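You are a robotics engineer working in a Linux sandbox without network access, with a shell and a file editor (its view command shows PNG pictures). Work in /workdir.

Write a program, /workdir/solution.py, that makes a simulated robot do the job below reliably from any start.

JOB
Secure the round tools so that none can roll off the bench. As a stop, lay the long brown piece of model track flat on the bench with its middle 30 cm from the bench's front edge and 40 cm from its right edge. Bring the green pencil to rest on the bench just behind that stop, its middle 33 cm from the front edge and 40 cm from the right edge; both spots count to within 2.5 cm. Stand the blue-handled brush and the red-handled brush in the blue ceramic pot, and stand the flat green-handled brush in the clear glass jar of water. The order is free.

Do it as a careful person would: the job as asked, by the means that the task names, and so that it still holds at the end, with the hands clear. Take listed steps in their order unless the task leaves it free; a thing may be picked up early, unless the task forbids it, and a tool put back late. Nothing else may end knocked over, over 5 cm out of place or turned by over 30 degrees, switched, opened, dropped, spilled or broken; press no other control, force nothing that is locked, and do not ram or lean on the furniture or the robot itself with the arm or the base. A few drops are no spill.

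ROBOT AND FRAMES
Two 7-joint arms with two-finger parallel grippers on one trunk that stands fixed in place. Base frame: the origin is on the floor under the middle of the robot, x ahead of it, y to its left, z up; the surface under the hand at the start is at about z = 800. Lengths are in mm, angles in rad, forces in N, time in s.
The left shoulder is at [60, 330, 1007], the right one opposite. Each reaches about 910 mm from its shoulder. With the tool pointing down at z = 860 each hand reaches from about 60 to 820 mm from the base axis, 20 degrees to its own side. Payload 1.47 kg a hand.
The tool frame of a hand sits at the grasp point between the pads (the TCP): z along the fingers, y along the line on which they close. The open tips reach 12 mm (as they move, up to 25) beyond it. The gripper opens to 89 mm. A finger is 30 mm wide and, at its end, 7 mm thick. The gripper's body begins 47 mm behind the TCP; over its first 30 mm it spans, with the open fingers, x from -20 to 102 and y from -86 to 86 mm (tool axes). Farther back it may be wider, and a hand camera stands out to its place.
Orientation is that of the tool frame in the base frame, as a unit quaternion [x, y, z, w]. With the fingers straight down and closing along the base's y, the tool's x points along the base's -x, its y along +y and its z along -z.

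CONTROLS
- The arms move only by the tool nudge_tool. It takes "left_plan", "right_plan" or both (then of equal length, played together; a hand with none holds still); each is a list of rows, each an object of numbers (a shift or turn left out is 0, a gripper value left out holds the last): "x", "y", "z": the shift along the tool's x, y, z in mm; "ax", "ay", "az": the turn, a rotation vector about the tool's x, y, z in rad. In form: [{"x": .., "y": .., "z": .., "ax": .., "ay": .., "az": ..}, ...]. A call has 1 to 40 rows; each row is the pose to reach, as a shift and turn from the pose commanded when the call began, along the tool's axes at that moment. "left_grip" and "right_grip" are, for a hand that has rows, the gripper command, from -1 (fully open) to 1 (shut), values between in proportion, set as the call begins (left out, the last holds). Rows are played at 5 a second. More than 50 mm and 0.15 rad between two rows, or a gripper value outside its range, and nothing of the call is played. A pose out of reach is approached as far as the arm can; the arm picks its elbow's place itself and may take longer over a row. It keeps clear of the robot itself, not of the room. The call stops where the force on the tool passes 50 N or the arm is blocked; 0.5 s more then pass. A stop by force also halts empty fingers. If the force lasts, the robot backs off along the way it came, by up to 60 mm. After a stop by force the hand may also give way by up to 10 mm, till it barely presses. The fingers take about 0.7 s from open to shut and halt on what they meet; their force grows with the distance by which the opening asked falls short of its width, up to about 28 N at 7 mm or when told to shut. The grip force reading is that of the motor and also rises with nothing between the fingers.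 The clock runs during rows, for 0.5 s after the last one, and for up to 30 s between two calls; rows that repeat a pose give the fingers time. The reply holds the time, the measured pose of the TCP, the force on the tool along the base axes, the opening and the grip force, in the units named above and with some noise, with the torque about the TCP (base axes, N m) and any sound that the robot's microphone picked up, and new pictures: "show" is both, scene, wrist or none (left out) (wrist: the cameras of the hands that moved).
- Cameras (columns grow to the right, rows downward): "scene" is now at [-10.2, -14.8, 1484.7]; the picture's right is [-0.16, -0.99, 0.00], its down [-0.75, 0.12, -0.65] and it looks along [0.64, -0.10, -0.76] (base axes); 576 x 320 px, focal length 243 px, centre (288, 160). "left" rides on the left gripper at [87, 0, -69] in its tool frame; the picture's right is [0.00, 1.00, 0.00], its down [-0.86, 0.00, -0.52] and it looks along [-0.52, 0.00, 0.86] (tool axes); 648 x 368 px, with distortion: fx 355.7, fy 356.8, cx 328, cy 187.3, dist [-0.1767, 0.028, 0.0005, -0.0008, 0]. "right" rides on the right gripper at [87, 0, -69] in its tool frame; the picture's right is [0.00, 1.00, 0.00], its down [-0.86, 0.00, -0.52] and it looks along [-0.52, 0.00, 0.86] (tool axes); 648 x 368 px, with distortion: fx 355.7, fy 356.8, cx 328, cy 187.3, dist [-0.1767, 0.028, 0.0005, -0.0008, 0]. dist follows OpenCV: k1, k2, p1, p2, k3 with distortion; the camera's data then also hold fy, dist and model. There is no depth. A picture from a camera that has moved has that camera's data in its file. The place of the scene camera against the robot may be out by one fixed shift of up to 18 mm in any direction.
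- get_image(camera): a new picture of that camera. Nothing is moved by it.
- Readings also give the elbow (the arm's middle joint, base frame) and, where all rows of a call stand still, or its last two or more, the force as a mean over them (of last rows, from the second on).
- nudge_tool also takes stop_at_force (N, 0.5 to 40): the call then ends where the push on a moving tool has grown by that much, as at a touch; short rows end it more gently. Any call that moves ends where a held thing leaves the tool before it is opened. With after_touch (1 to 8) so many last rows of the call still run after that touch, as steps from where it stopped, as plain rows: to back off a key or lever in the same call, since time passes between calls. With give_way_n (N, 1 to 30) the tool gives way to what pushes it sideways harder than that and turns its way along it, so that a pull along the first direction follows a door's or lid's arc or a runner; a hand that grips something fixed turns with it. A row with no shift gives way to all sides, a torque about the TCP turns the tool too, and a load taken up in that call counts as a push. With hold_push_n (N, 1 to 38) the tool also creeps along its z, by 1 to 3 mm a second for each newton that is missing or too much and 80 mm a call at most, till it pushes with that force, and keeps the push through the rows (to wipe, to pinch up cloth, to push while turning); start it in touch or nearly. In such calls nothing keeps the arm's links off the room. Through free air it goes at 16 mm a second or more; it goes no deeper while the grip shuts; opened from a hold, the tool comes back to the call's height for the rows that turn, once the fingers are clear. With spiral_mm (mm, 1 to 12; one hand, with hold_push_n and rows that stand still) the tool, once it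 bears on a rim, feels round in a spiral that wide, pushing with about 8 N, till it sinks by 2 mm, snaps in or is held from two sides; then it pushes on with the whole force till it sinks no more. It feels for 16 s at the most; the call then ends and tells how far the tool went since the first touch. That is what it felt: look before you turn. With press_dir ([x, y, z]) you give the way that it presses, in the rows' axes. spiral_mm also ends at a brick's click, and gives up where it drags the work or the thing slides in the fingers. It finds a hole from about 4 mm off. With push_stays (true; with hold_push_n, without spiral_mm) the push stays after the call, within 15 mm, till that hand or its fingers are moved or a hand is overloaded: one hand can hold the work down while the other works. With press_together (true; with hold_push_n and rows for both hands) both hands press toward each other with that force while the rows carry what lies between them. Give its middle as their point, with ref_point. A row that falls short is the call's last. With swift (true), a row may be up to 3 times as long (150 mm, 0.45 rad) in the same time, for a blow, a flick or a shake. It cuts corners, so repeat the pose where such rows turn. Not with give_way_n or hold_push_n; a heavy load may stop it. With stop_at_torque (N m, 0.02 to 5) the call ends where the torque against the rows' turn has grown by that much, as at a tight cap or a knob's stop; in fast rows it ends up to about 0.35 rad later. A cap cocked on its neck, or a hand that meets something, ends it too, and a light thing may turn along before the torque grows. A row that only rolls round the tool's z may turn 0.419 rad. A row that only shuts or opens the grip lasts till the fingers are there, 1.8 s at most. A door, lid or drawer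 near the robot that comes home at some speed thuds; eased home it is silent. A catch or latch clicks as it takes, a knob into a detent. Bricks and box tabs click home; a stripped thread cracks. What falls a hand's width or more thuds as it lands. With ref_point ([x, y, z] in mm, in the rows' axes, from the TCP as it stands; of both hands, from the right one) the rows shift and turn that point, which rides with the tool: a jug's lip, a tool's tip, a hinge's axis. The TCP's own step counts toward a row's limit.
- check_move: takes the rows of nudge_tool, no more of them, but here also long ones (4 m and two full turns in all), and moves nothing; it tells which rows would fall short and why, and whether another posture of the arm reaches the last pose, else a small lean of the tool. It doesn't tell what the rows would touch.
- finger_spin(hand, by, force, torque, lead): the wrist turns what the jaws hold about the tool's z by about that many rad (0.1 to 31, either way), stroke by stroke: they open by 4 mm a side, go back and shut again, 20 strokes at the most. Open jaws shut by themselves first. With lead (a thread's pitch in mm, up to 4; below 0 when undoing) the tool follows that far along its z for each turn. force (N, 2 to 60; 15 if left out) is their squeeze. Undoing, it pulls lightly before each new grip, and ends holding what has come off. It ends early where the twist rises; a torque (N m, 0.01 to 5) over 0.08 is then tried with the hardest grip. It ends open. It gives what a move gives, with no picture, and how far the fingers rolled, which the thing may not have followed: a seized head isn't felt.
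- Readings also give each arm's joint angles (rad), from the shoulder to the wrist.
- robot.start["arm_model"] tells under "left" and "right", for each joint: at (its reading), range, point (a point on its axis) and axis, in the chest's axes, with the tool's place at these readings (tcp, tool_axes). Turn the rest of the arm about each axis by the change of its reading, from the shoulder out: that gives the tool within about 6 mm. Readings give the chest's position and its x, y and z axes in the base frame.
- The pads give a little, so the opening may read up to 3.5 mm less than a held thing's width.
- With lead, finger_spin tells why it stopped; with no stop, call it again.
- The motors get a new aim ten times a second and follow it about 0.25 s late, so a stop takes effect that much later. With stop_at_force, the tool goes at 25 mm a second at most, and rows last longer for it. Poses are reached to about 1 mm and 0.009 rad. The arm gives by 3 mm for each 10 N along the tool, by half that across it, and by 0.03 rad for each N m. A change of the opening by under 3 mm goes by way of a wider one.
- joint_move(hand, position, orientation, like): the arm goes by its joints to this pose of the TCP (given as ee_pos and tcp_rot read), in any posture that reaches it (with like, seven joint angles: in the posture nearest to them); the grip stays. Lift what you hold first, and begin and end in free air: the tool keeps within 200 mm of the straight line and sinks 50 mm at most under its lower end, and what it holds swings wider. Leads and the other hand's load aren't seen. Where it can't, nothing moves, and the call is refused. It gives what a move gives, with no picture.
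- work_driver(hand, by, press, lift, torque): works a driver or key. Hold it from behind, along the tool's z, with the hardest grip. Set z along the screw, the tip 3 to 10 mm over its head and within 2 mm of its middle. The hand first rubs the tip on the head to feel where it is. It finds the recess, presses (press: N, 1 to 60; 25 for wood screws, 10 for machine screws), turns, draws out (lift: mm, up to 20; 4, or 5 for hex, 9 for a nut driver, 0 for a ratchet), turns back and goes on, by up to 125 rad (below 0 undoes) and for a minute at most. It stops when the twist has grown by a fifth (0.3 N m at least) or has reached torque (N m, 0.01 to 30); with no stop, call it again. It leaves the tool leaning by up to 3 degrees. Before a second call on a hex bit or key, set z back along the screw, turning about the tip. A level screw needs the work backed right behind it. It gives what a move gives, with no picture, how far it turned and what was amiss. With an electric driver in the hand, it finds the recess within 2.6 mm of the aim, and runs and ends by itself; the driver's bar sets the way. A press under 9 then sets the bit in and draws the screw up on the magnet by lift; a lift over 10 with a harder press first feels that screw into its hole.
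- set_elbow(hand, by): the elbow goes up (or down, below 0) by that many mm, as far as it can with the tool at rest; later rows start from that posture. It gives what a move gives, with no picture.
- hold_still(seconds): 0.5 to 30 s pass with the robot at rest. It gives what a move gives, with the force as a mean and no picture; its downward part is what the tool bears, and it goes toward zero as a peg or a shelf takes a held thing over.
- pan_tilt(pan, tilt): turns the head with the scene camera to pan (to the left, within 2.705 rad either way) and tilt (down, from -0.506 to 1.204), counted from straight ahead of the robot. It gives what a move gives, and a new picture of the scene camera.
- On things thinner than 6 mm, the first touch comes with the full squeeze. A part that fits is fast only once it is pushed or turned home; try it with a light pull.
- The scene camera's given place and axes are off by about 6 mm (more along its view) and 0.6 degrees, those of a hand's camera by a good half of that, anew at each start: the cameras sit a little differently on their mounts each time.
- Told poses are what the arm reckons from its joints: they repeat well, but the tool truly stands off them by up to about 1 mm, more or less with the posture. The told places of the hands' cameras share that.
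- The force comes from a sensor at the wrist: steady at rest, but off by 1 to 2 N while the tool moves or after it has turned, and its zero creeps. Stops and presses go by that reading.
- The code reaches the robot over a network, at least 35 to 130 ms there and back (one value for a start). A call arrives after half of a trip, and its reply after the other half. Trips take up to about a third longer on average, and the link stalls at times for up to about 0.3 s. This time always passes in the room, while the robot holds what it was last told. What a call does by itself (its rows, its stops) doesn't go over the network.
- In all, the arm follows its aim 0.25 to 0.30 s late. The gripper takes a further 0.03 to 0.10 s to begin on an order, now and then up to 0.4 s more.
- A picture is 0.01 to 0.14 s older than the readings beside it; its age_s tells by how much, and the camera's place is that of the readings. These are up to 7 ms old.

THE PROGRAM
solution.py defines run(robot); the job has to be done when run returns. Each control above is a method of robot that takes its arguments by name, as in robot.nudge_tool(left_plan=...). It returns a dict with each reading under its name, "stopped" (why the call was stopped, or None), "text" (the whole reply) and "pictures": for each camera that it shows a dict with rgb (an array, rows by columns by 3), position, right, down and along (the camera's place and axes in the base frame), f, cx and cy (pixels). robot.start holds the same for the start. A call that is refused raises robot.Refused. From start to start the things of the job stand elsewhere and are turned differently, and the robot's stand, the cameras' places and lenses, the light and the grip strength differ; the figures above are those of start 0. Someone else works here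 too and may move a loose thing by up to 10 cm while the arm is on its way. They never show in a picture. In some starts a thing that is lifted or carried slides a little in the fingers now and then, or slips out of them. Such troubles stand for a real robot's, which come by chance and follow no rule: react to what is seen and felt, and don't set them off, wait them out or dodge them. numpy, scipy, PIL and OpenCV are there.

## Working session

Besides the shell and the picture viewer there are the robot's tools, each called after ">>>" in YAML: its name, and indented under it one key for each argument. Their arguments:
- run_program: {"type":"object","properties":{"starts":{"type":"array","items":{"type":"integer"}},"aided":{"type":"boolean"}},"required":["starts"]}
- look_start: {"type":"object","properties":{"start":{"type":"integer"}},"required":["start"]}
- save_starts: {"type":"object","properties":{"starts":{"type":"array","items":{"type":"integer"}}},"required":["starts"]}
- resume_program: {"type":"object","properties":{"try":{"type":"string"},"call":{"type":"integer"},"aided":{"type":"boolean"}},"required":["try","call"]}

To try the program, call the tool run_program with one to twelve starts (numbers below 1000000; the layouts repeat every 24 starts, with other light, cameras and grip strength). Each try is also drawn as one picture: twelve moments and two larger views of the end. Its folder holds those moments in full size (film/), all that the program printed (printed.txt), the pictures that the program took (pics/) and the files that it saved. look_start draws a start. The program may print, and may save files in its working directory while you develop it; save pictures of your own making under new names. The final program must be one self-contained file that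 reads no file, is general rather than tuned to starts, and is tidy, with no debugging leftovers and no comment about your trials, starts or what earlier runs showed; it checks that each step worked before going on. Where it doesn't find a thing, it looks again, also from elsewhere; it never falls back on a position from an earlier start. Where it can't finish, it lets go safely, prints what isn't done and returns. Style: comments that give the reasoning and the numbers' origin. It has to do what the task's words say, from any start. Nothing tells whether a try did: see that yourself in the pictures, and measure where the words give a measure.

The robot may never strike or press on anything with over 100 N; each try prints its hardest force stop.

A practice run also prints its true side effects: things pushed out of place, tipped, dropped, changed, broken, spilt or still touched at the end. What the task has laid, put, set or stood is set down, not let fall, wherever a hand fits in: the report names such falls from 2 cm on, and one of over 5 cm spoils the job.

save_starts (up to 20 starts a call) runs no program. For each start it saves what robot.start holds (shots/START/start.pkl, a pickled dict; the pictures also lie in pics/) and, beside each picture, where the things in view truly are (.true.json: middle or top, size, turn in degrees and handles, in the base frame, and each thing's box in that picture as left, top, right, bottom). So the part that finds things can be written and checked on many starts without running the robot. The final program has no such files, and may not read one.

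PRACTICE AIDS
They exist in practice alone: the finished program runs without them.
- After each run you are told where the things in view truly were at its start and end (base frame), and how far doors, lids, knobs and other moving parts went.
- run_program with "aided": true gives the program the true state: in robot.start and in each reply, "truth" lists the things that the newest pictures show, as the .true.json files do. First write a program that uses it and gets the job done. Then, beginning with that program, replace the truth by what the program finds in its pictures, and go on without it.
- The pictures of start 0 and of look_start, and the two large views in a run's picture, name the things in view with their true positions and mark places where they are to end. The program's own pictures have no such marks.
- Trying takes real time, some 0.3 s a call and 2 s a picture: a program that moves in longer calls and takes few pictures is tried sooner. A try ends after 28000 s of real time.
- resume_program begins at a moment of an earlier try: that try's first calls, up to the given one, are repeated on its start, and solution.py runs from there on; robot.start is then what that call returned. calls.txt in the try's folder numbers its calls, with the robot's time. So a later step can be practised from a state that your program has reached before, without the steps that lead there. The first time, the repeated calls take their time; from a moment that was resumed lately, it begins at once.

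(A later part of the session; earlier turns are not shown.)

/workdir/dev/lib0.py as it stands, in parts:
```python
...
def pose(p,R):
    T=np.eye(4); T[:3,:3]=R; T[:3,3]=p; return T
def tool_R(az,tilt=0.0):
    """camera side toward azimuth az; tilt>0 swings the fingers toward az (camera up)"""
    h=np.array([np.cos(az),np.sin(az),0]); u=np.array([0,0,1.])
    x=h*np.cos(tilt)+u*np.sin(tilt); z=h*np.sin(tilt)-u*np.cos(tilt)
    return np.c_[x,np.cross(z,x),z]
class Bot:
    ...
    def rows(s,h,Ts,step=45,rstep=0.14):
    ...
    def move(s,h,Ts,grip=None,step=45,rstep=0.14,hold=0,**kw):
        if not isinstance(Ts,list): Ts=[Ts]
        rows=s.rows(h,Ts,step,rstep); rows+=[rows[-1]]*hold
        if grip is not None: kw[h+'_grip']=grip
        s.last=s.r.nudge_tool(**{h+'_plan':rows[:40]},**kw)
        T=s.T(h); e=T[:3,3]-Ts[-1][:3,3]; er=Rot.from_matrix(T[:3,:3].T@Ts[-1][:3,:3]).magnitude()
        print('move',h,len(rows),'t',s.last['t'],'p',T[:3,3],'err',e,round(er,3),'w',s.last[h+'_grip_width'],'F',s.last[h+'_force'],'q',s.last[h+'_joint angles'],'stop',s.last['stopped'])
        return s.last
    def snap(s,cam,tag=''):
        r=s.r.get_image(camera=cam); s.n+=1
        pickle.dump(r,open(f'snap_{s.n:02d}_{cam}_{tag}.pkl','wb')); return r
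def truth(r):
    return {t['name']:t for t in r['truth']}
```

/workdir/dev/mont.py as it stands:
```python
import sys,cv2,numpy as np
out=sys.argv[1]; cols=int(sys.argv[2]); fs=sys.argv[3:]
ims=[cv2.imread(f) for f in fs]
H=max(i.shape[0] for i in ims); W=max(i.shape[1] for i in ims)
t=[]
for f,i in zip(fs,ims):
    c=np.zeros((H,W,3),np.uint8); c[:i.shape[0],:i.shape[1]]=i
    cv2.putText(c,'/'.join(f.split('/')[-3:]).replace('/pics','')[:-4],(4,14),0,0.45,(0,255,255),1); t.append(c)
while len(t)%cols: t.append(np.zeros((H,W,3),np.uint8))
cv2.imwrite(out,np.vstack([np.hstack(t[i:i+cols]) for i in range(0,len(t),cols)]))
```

View /workdir/dev/m.png

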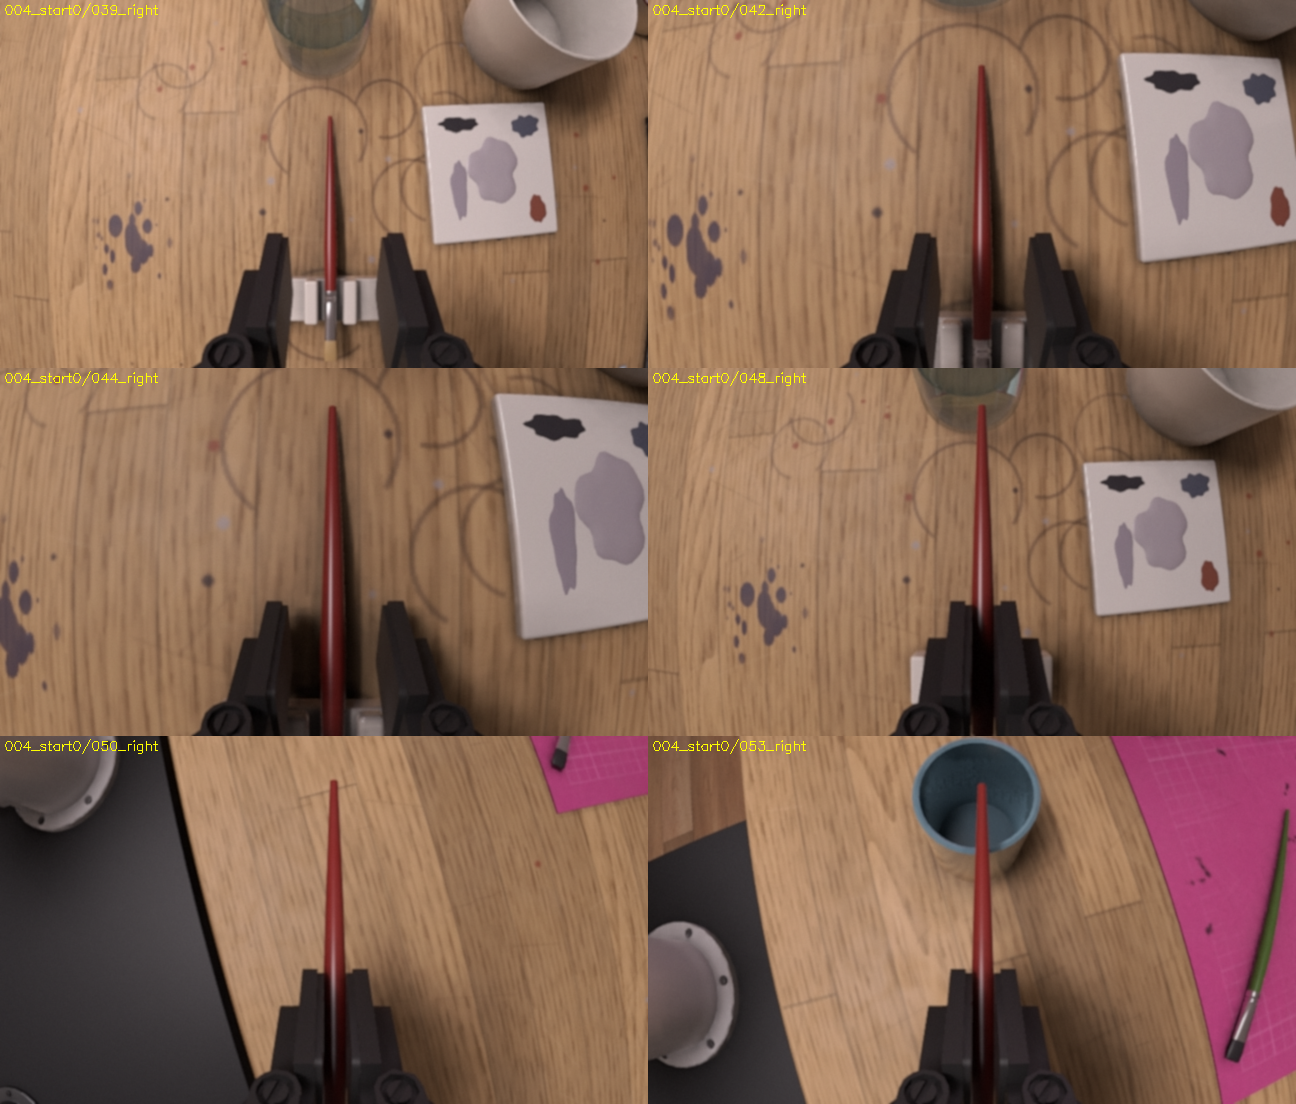

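```bash
cd /workdir; cat > dev/e3.py <<'E'
def st(sw,tw):
    """orientation from swing vector (horizontal direction * angle) and twist azimuth"""
    sw=np.asarray(sw,float)
    return Rot.from_rotvec([sw[1],-sw[0],0]).as_matrix()@tool_R(tw,0)
def run(robot):
    b=Bot(robot); h='right'
    tr=truth(robot.start)
    def chk(h,Ts,step=500,rs=1.0):
        t=time.time(); r=robot.check_move(**{h+'_plan':b.rows(h,Ts,step,rs)}); print('CHECK',round(time.time()-t,2),{k:v for k,v in r.items() if k not in('truth','pictures')})
    chk('right',[pose([900,-100,830],tool_R(np.pi))])
    chk('right',[pose([500,-300,900],tool_R(np.pi+1.5))])
    chk('right',[pose([370,110,1150],tool_R(np.pi))])
    chk('right',[pose([60,-100,950],tool_R(np.pi))])
    for i,(y,x) in enumerate([(100,480),(100,700),(400,700),(400,480)]):
        b.move('left',pose([x-60,y,1090],tool_R(np.pi-0.0*i,0.35 if x<600 else 0.1))); b.snap('left','survey')
    b.move('left',[pose([300,480,1150],tool_R(np.pi+.6)),pose([100,700,1150],tool_R(np.pi+1.9))])
    for i,(y,x) in enumerate([(-300,480),(-300,700),(-50,700),(-50,480)]):
        b.move('right',pose([x-60,y,1090],tool_R(np.pi-0.2,0.35 if x<600 else 0.1))); b.snap('right','survey')
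    for pan,tilt in [(1.2,0.6),(2.3,0.6),(-1.2,0.6),(-2.3,0.6),(0.5,0.6),(0.3,0.95)]:
        r=robot.pan_tilt(pan=pan,tilt=tilt); b.n+=1; pickle.dump(r,open(f'snap_{b.n:02d}_scene_pan.pkl','wb'))
    c=np.array(tr['stubby paintbrush']['centre'])
    a=0.6; R=tool_R(np.pi/2,a)
    g=c+[0,-12,1.5]
    p=g-R@[0,0,14]
    b.move(h,pose(p+[0,0,120],R),grip=0.3)
    b.move(h,pose(p+[0,0,30],R))
    b.move(h,pose(p+[0,0,5],R),step=5,stop_at_force=5)
    b.move(h,b.T(h),grip=1,hold=4); p=b.T(h)[:3,3]
    b.move(h,pose(p+[0,0,100],R),step=20)
    pot=np.array(tr['stick pot']['centre'])
    d=R.T@np.array([0,-np.cos(.122),np.sin(.122)]); foot=R.T@(c-p)-85*d
    ang=np.arctan2(-d[0],-d[2])
    az=1.2; u=np.array([np.cos(az),np.sin(az),0])
    def at(footp,lean):
        Rr=st(u[:2]*(ang-lean),az-np.pi)
        print('dir',Rr@d)
        return pose(footp-Rr@foot,Rr)
    P=np.array([pot[0],pot[1],0])
    T1=at(P+[0,0,885],0.1); T0=b.T(h)
    way=[pose(T0[:3,3]*(1-s)+(T1[:3,3]-u*100)*s,st(np.array([0,a])*(1-s)+u[:2]*(ang-.1)*s,np.pi/2*(1-s)+(az-np.pi)*s)) for s in np.linspace(0,1,8)[1:]]
    chk(h,way+[T1])
    b.move(h,way+[T1]); r=b.snap(h,'over'); print(truth(r).get('stubby paintbrush'));b.snap('scene','over')
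    b.move(h,[at(P+[0,0,850]-u*5,0.2),at(P+[0,0,820]-u*12,0.42)],step=10,rstep=0.05,stop_at_force=4); r=b.snap(h,'in'); print(truth(r).get('stubby paintbrush'))
    b.move(h,[at(P+[0,0,798]-u*12,0.42)],step=2,stop_at_force=3); r=b.snap('scene','in'); print(truth(r).get('stubby paintbrush'),truth(r).get('stick pot'))
    T=b.T(h); print('foot at',T[:3,:3]@foot+T[:3,3])
    b.move(h,T,grip=0.6,hold=4); r=b.snap(h,'rel'); print(truth(r).get('stubby paintbrush'))
    b.move(h,T@pose([0,0,-80],np.eye(3)),step=15); r=b.snap(h,'back'); print(truth(r).get('stubby paintbrush'))
    b.move(h,pose(P+[0,0,1050]-u*100,st(u[:2]*0.7,az-np.pi)),grip=-1); r=b.snap(h,'back'); print(truth(r).get('stubby paintbrush'))
    b.snap('scene','end')
E
cat dev/lib0.py dev/e3.py > solution.py
```

```text
(no output)
```

>>> run_program:
  starts: [0]
  aided: true

```text
start 0: the program ran to its end; ended at 62 s after 47 calls; force stops 0; side effects: none; picture: runs/005_start0/film.png
truly, at the start (base frame, mm): long model track middle [367.0, -349.0, 802.0], turned -90.0 degrees; hobby bench middle [668.0, 547.0, 400.0], turned -90.0 degrees; pencil middle [292.0, -112.0, 804.0], turned -90.0 degrees; round paintbrush middle [223.0, -232.0, 804.0], turned 68.0 degrees; stick pot middle [339.0, 364.0, 833.0], turned 9.0 degrees; stubby paintbrush middle [700.0, -105.0, 812.0], turned -90.0 degrees; flat paintbrush middle [517.0, 258.0, 806.0], turned -128.0 degrees; rinse jar middle [693.0, 41.0, 842.0], turned 81.0 degrees; shaker cup middle [550.0, -370.0, 865.0], slid to -0.0 (shut 0.0, open 4.0)
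truly, at the end (base frame, mm): hobby bench middle [668.0, 547.0, 400.0], turned -90.0 degrees; pencil middle [292.0, -112.0, 804.0], turned -90.0 degrees; round paintbrush middle [223.0, -232.0, 804.0], turned 68.0 degrees; stick pot middle [339.0, 364.0, 833.0], turned 9.0 degrees; stubby paintbrush middle [352.0, 388.0, 874.0], turned 61.0 degrees; flat paintbrush middle [517.0, 258.0, 806.0], turned -128.0 degrees; rinse jar middle [693.0, 41.0, 842.0], turned 81.0 degrees; left-hand brick wing wall middle [545.0, 426.0, 806.0], turned -87.0 degrees; right-hand brick wing wall middle [540.0, 495.0, 806.0], turned -93.0 degrees; mixing cup middle [665.0, 305.0, 823.0], turned -90.0 degrees
truly, parts that move: shaker cup slides from 0 (shut) to 4 (open) mm: -0 at the start, -0 to -0 on the way, -0 at the end
 699.6 -125.   930.1] err [ 0.8 -1.1 -0.3] 0.005 w 8.6 F [-0.1, 0.4, -0.3] q [0.438, 0.731, -0.485, 1.272, 0.96, 1.316, -1.817] stop None
dir [0.036 0.093 0.995]
CHECK 0.19 {'stopped': None, 'text': 'every row is in reach', 'every row is in reach': ''}
move right 31 t 49.3 p [335.6 357.8 992.7] err [-2.598 -0.824  0.637] 0.004 w 8.6 F [1.6, 1.0, -0.6] q [1.695, 0.59, -0.597, 1.587, 0.756, 0.363, 2.623] stop None
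{'name': 'stubby paintbrush', 'centre': [340.0, 371.0, 970.0], 'size': [170.0, 9.0, 9.0], 'yaw': 69.0, 'tilt': 84, 'foot_top_z': [885.0, 1055.0]}
dir [0.072 0.185 0.98 ]
dir [0.148 0.38  0.913]
move right 9 t 53.1 p [347.1 378.3 923.3] err [ 0.95  -0.78   0.005] 0.007 w 8.6 F [-0.3, 0.1, 0.8] q [1.548, 0.887, -0.616, 1.141, 0.627, 0.834, 2.834] stop None
{'name': 'stubby paintbrush', 'centre': [349.0, 384.0, 898.0], 'size': [170.0, 9.0, 9.0], 'yaw': 68.0, 'tilt': 66, 'foot_top_z': [818.0, 977.0]}
dir [0.148 0.38  0.913]
move right 12 t 56.2 p [345.9 380.  907.2] err [-0.25   0.92   5.905] 0.004 w 8.6 F [0.3, 0.6, 0.5] q [1.546, 0.911, -0.607, 1.143, 0.628, 0.815, 2.834] stop stopped in row 12 (right hand): the force on the tool changed by as much as was asked; the commanded pose now lies on the row's line, as far along as the tool got
{'name': 'stubby paintbrush', 'centre': [348.0, 386.0, 882.0], 'size': [170.0, 9.0, 9.0], 'yaw': 69.0, 'tilt': 65, 'foot_top_z': [803.0, 961.0]} {'name': 'stick pot', 'centre': [339.0, 364.0, 833.0], 'size': [58.0, 57.0, 65.0], 'yaw': 9.0, 'tilt': 0, 'foot_top_z': [800.0, 865.0]}
foot at [334.671 353.413 803.957]
move right 5 t 58.1 p [346.4 379.1 907.1] err [ 0.5 -0.9 -0.1] 0.009 w 17.6 F [0.0, 0.3, -0.4] q [1.541, 0.909, -0.604, 1.14, 0.632, 0.824, 2.834] stop None
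{'name': 'stubby paintbrush', 'centre': [352.0, 388.0, 874.0], 'size': [170.0, 9.0, 9.0], 'yaw': 61.0, 'tilt': 55, 'foot_top_z': [802.0, 946.0]}
move right 6 t 60.1 p [333.1 348.6 979.9] err [-0.507 -0.646 -0.122] 0.011 w 17.6 F [-0.3, 0.0, -0.8] q [1.627, 0.712, -0.663, 1.279, 0.559, 0.878, 2.84] stop None
{'name': 'stubby paintbrush', 'centre': [352.0, 388.0, 874.0], 'size': [170.0, 9.0, 9.0], 'yaw': 61.0, 'tilt': 55, 'foot_top_z': [802.0, 946.0]}
move right 3 t 61.6 p [ 301.9  271.2 1050.3] err [-0.864  0.404  0.3  ] 0.013 w 88.9 F [0.4, 0.0, -0.9] q [2.004, 0.216, -0.85, 1.927, 0.363, 0.382, 2.883] stop None
{'name': 'stubby paintbrush', 'centre': [352.0, 388.0, 874.0], 'size': [170.0, 9.0, 9.0], 'yaw': 61.0, 'tilt': 55, 'foot_top_z': [802.0, 946.0]}
```

```bash
cd /workdir; grep CHECK runs/005_start0/printed.txt | cut -c1-700; grep ^move runs/005_start0/printed.txt | head -10 | cut -c1-220; python3 dev/mont.py dev/m.png 3 $(ls runs/005_start0/pics/*scene.png | sed -n 2,10p) $(ls runs/005_start0/pics/*right.png | tail -5)
```

```text
CHECK 0.57 {'stopped': None, 'text': 'right hand would fall short: row 2 (row 2: the arm is stretched; short by 211.0 mm and 0.0 rad; no clear posture reaches the last pose from here)', 'right hand would fall short': 'row 2 (row 2: the arm is stretched; short by 211.0 mm and 0.0 rad; no clear posture reaches the last pose from here)'}
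CHECK 0.25 {'stopped': None, 'text': 'right hand would fall short: row 2 (row 2: joint 7 at its end (1 is at the shoulder); short by 86.0 mm and 0.367 rad; another posture of the arm reaches the last pose)', 'right hand would fall short': 'row 2 (row 2: joint 7 at its end (1 is at the shoulder); short by 86.0 mm and 0.367 rad; another posture of the arm reaches the last pose)'}
CHECK 0.27 {'stopped': None, 'text': 'right hand would fall short: row 1 (row 1: the arm would meet the other arm; short by 78.0 mm and 0.0 rad; no clear posture reaches the last pose from here; it does with the tool turned by [0.367, 0.367, 0.0] rad about the base axes)', 'right hand would fall short': 'row 1 (row 1: the arm would meet the other arm; short by 78.0 mm and 0.0 rad; no clear posture reaches the last pose from here; it does with the tool turned by [0.367, 0.367, 0.0] rad about the base axes)'}
CHECK 0.11 {'stopped': None, 'text': 'every row is in reach', 'every row is in reach': ''}
CHECK 0.19 {'stopped': None, 'text': 'every row is in reach', 'every row is in reach': ''}
move left 3 t 1.6 p [ 420.6   99.8 1090.6] err [ 0.6 -0.2  0.6] 0.004 w 88.9 F [0.0, 0.2, 0.2] q [0.845, 0.11, -0.401, 1.541, 0.19, 1.817, -2.688] stop None
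move left 5 t 3.5 p [ 617.9  101.7 1088.2] err [-22.1   1.7  -1.8] 0.026 w 88.9 F [0.0, 0.2, 0.0] q [0.433, 0.871, -0.311, 0.377, 0.297, 2.026, -2.808] stop None
move left 7 t 5.7 p [ 639.5  399.4 1091.2] err [-0.5 -0.6  1.2] 0.007 w 88.9 F [-0.1, -0.3, -0.1] q [-0.506, 0.661, 0.791, 0.874, -0.45, 1.841, -3.06] stop None
move left 5 t 7.7 p [ 420.  400. 1090.] err [0. 0. 0.] 0.004 w 88.9 F [0.0, 0.3, 0.1] q [-1.752, 0.408, 1.88, 1.723, -0.33, 1.899, -2.967] stop None
move left 15 t 11.4 p [ 100.6  700.4 1151.1] err [0.6 0.4 1.1] 0.008 w 88.9 F [-0.4, -0.1, 0.1] q [-2.78, 1.045, 2.311, 1.74, -0.826, 2.087, -1.866] stop None
move right 5 t 13.0 p [ 419.7 -299.8 1090.4] err [-0.3  0.2  0.4] 0.001 w 88.9 F [-0.4, 0.2, -0.8] q [1.0, -0.169, -0.883, 1.772, -0.014, 1.808, -2.796] stop None
move right 5 t 15.0 p [ 641.  -300.2 1088.3] err [ 1.  -0.2 -1.7] 0.003 w 88.9 F [0.0, -0.2, -0.4] q [0.375, 0.616, -0.639, 0.904, 0.363, 1.815, -3.058] stop None
move right 6 t 17.1 p [ 638.8 -133.4 1089.4] err [ -1.2 -83.4  -0.6] 0.004 w 88.9 F [-0.3, 0.0, -0.2] q [0.401, 0.864, -0.419, 0.403, 0.379, 1.988, -2.693] stop None
move right 6 t 19.4 p [ 419.5  -49.6 1090.3] err [-0.5  0.4  0.3] 0.006 w 88.9 F [-0.6, -0.8, -0.7] q [0.838, 0.155, -0.342, 1.494, 0.272, 1.77, -2.428] stop None
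move right 10 t 35.7 p [ 700.2 -125.2  943.4] err [ 0.2   -0.295 -1.655] 0.006 w 30.2 F [-3.3, -2.1, -1.7] q [0.422, 0.721, -0.471, 1.248, 0.941, 1.337, -1.794] stop None
```

View /workdir/dev/m.png

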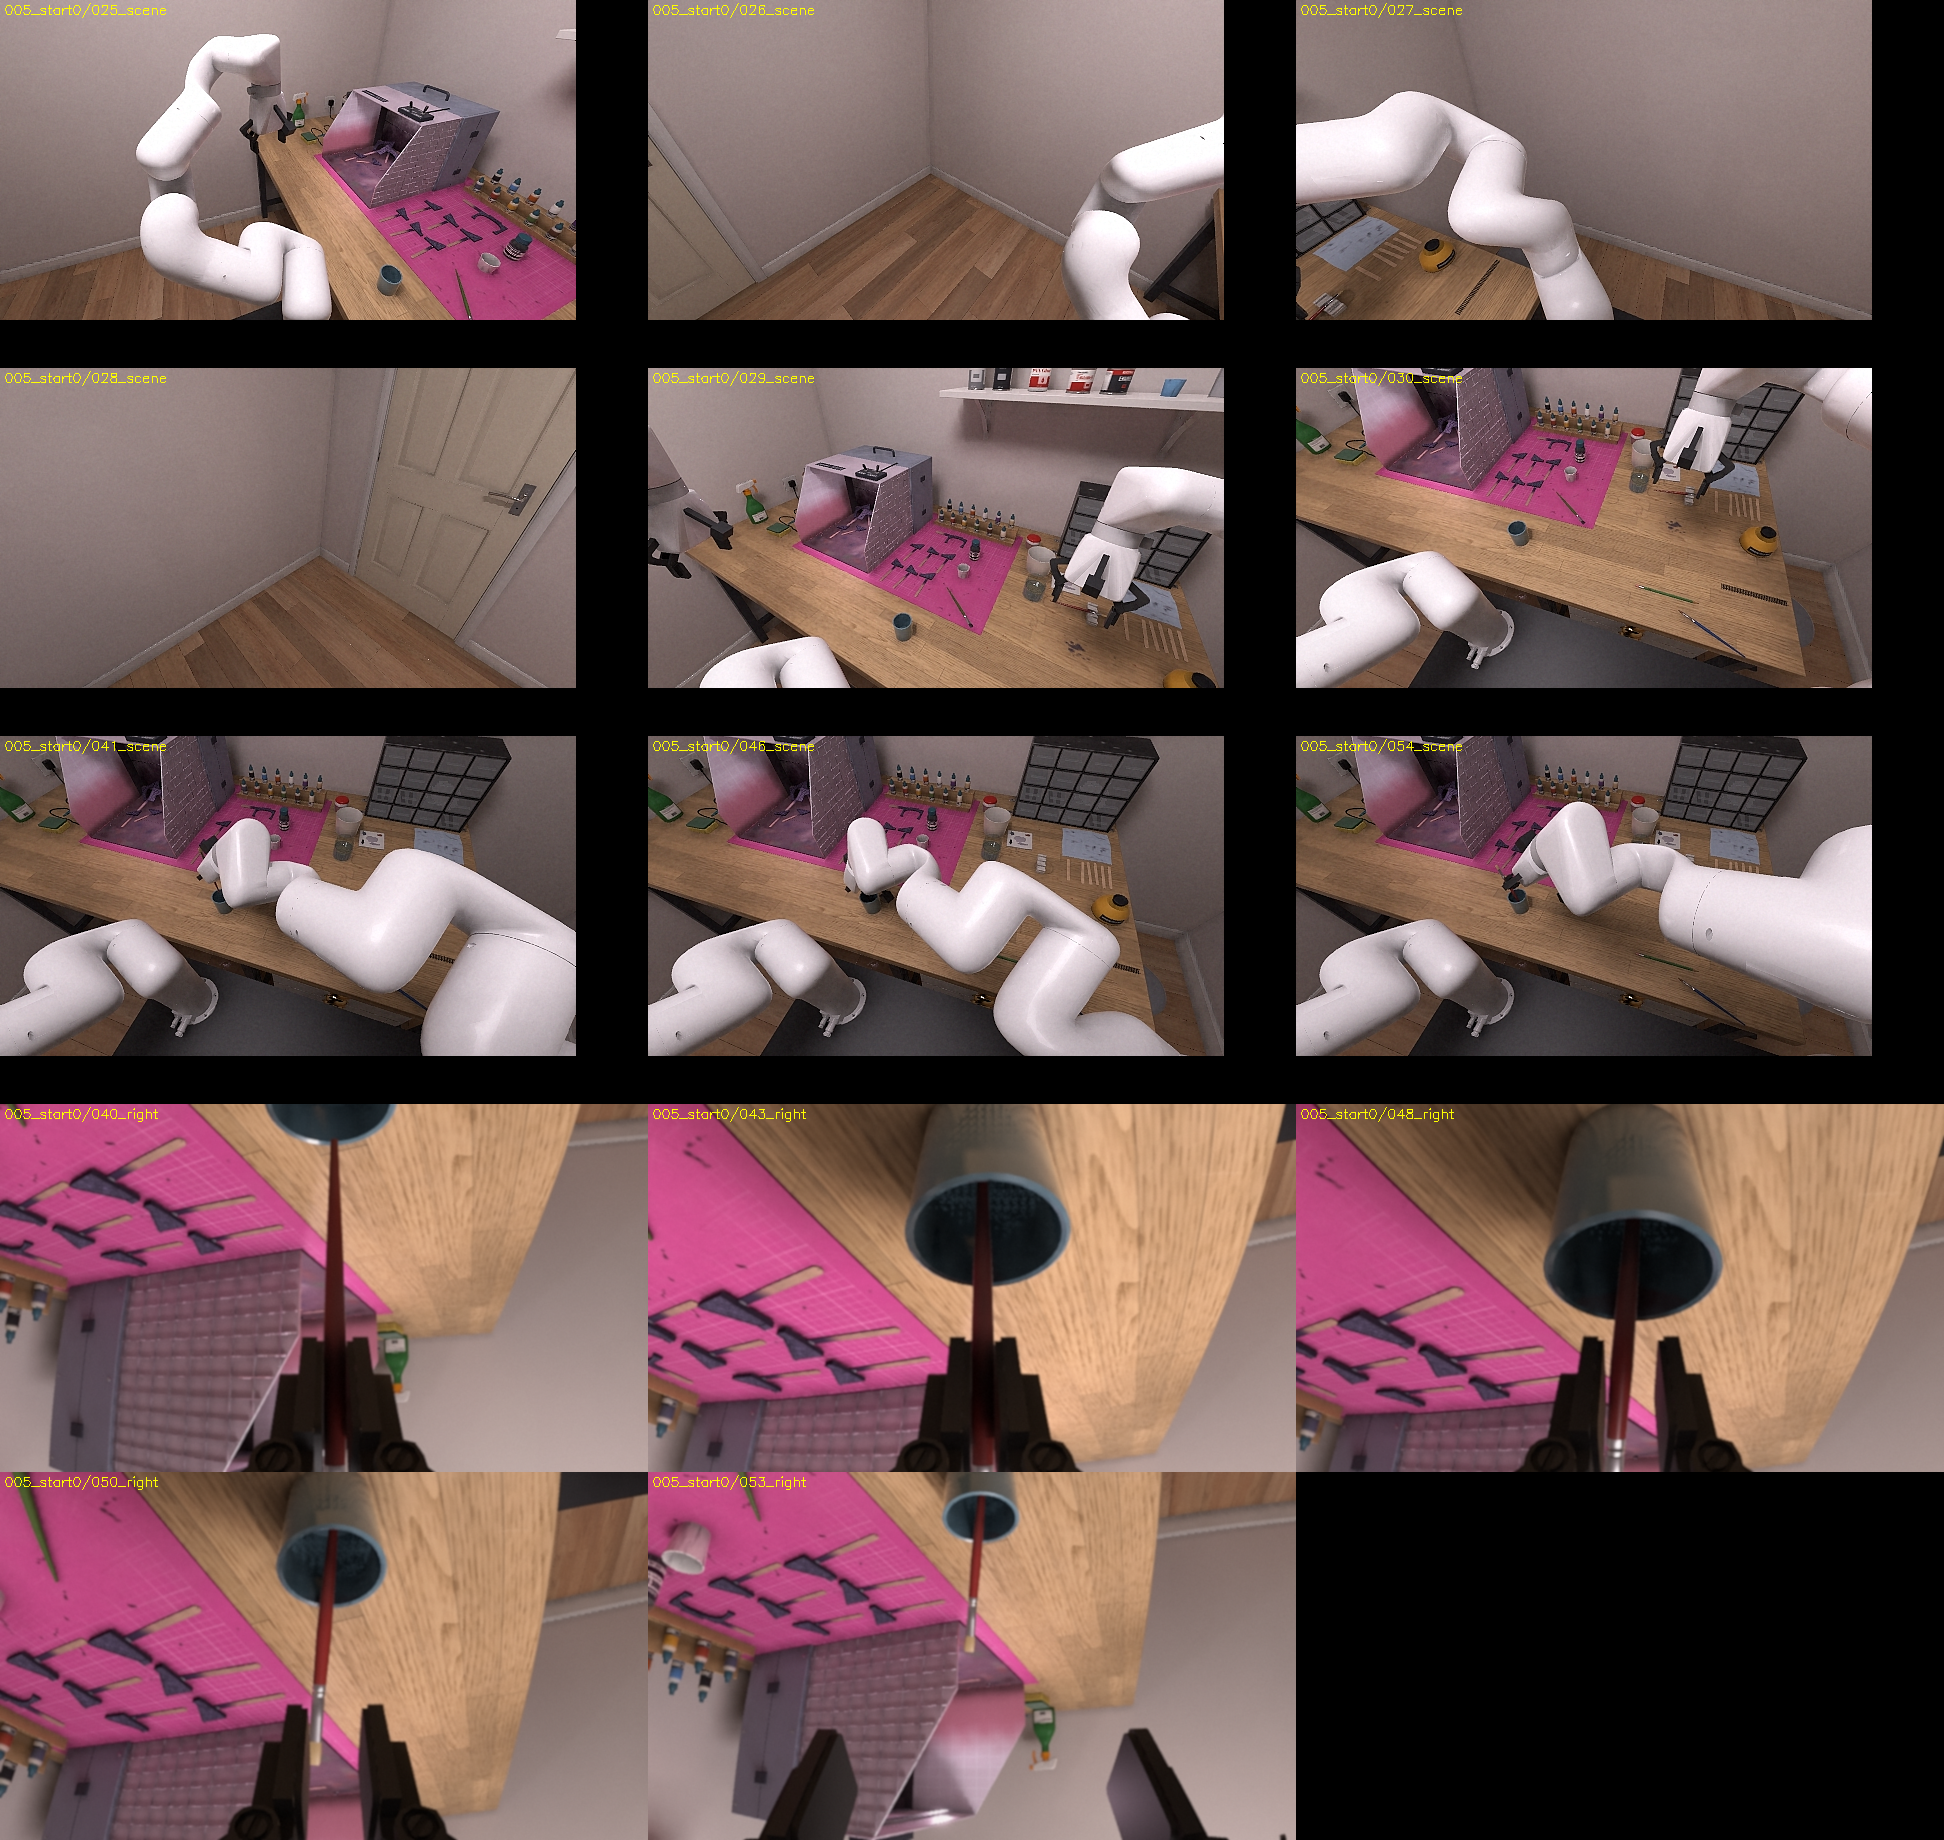

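```bash
cd /workdir; cat > dev/vis0.py <<'E'
import numpy as np, cv2, pickle, glob, json
class View:
    def __init__(s,p):
        s.rgb=np.asarray(p['rgb']); s.c=np.asarray(p['position'],float)
        s.R=np.array([p['right'],p['down'],p['along']],float); s.f=np.array([p['f'],p.get('fy',p['f'])]); s.pp=np.array([p['cx'],p['cy']])
        s.d=np.asarray(p.get('dist',np.zeros(5)),float)
    def proj(s,P):
        q=(np.asarray(P,float)-s.c)@s.R.T; z=q[...,2]; ok=z>20; z=np.where(ok,z,1)
        x=q[...,0]/z; y=q[...,1]/z; r2=x*x+y*y; k1,k2,p1,p2,k3=s.d
        k=1+r2*(k1+r2*(k2+r2*k3))
        u=(x*k+2*p1*x*y+p2*(r2+2*x*x))*s.f[0]+s.pp[0]; v=(y*k+p1*(r2+2*y*y)+2*p2*x*y)*s.f[1]+s.pp[1]
        ok&=(r2<2.5)&(u>=0)&(v>=0)&(u<=s.rgb.shape[1]-1)&(v<=s.rgb.shape[0]-1)
        return u,v,ok
    def ortho(s,x0,x1,y0,y1,z,res=1.):
        X,Y=np.meshgrid(np.arange(x1,x0,-res),np.arange(y1,y0,-res),indexing='ij')
        u,v,ok=s.proj(np.dstack([X,Y,np.full_like(X,z)]))
        im=cv2.remap(s.rgb,u.astype('f4'),v.astype('f4'),cv2.INTER_LINEAR); im[~ok]=0
        return im,ok,np.hypot(X-s.c[0],Y-s.c[1])
E
cat > dev/t1.py <<'E'
from vis0 import *
best=None
for f in sorted(glob.glob('../runs/005_start0/snap_*survey.pkl')):
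    r=pickle.load(open(f,'rb')); v=View(list(r['pictures'].values())[0])
    im,ok,d=v.ortho(120,1150,-560,900,800); d=np.where(ok,d,1e9)
    if best is None: best=d; M=im
    else: m=d<best; M[m]=im[m]; best=np.minimum(best,d)
M=np.ascontiguousarray(M[...,::-1])
for x in range(200,1150,100): cv2.putText(M,str(x),(0,1150-x),0,.4,(0,255,255)); cv2.line(M,(30,1150-x),(45,1150-x),(0,255,255))
for y in range(-500,900,100): cv2.putText(M,str(y),(900-y,1025),0,.4,(0,255,255)); cv2.line(M,(900-y,1000),(900-y,1015),(0,255,255))
cv2.imwrite('m.png',M)
E
cd dev; python3 t1.py
```

```text
(no output)
```

View /workdir/dev/m.png

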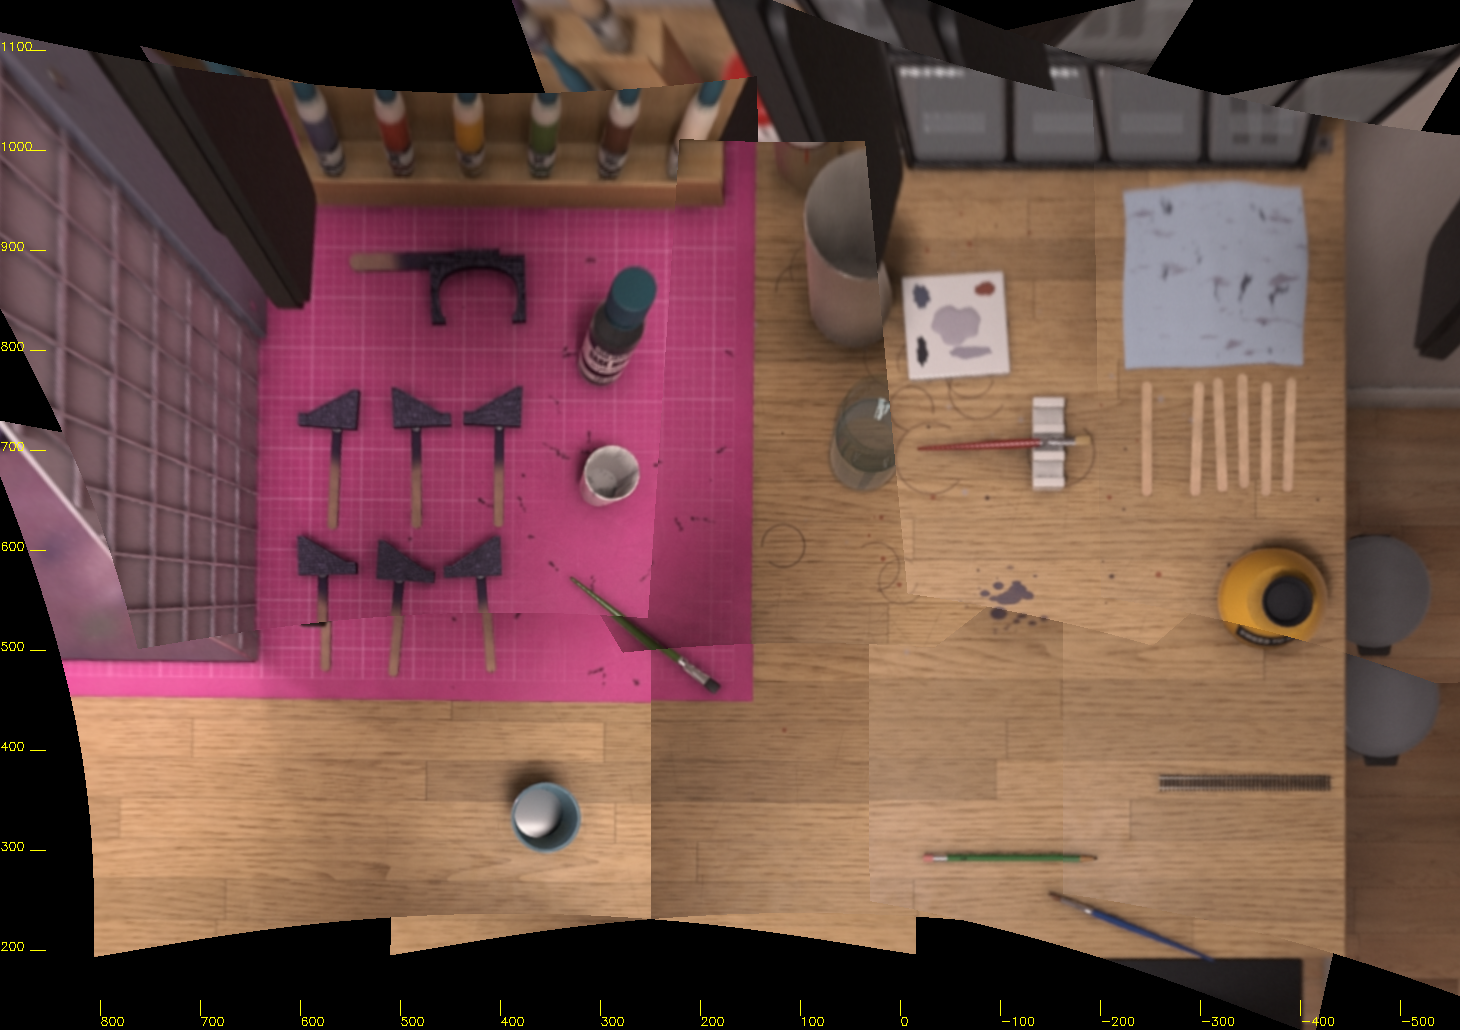

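```bash
cd /workdir
cat > dev/e4.py <<'E'
def run(robot):
    b=Bot(robot)
    out=[]
    for x,tilt,yl,yr in [(300,0.35,130,-330),(520,0.15,130,-330),(520,0.15,400,-60),(300,0.35,400,-60)]:
        rows={}
        for h,y,s in(('left',yl,1),('right',yr,-1)):
            bearing=np.arctan2(y-330*s,x-60)
            az=np.pi+s*max(0,s*bearing+0.45)
            rows[h]=b.rows(h,[pose([x,y,1080],tool_R(az,tilt))])
        n=max(map(len,rows.values()))
        rows={h+'_plan':r+[r[-1]]*(n-len(r)) for h,r in rows.items()}
        b.last=robot.nudge_tool(**rows,show='wrist'); out.append(b.last)
        print([b.last[k] for k in('left_ee_pos','right_ee_pos','left_joint angles','right_joint angles','stopped')])
    rows={h:b.rows(h,[pose([200,650*s,1150],tool_R(np.pi+s*1.9))]) for h,s in(('left',1),('right',-1))}
    n=max(map(len,rows.values()))
    rows={h+'_plan':r+[r[-1]]*(n-len(r)) for h,r in rows.items()}
    b.last=robot.nudge_tool(**rows)
    print([b.last[k] for k in('left_ee_pos','right_ee_pos','left_joint angles','right_joint angles','stopped')])
    out.append(robot.pan_tilt(pan=0.1,tilt=0.95))
    pickle.dump([robot.start]+out,open('survey.pkl','wb'))
E
cat dev/lib0.py dev/e4.py > solution.py
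```

```text
(no output)
```

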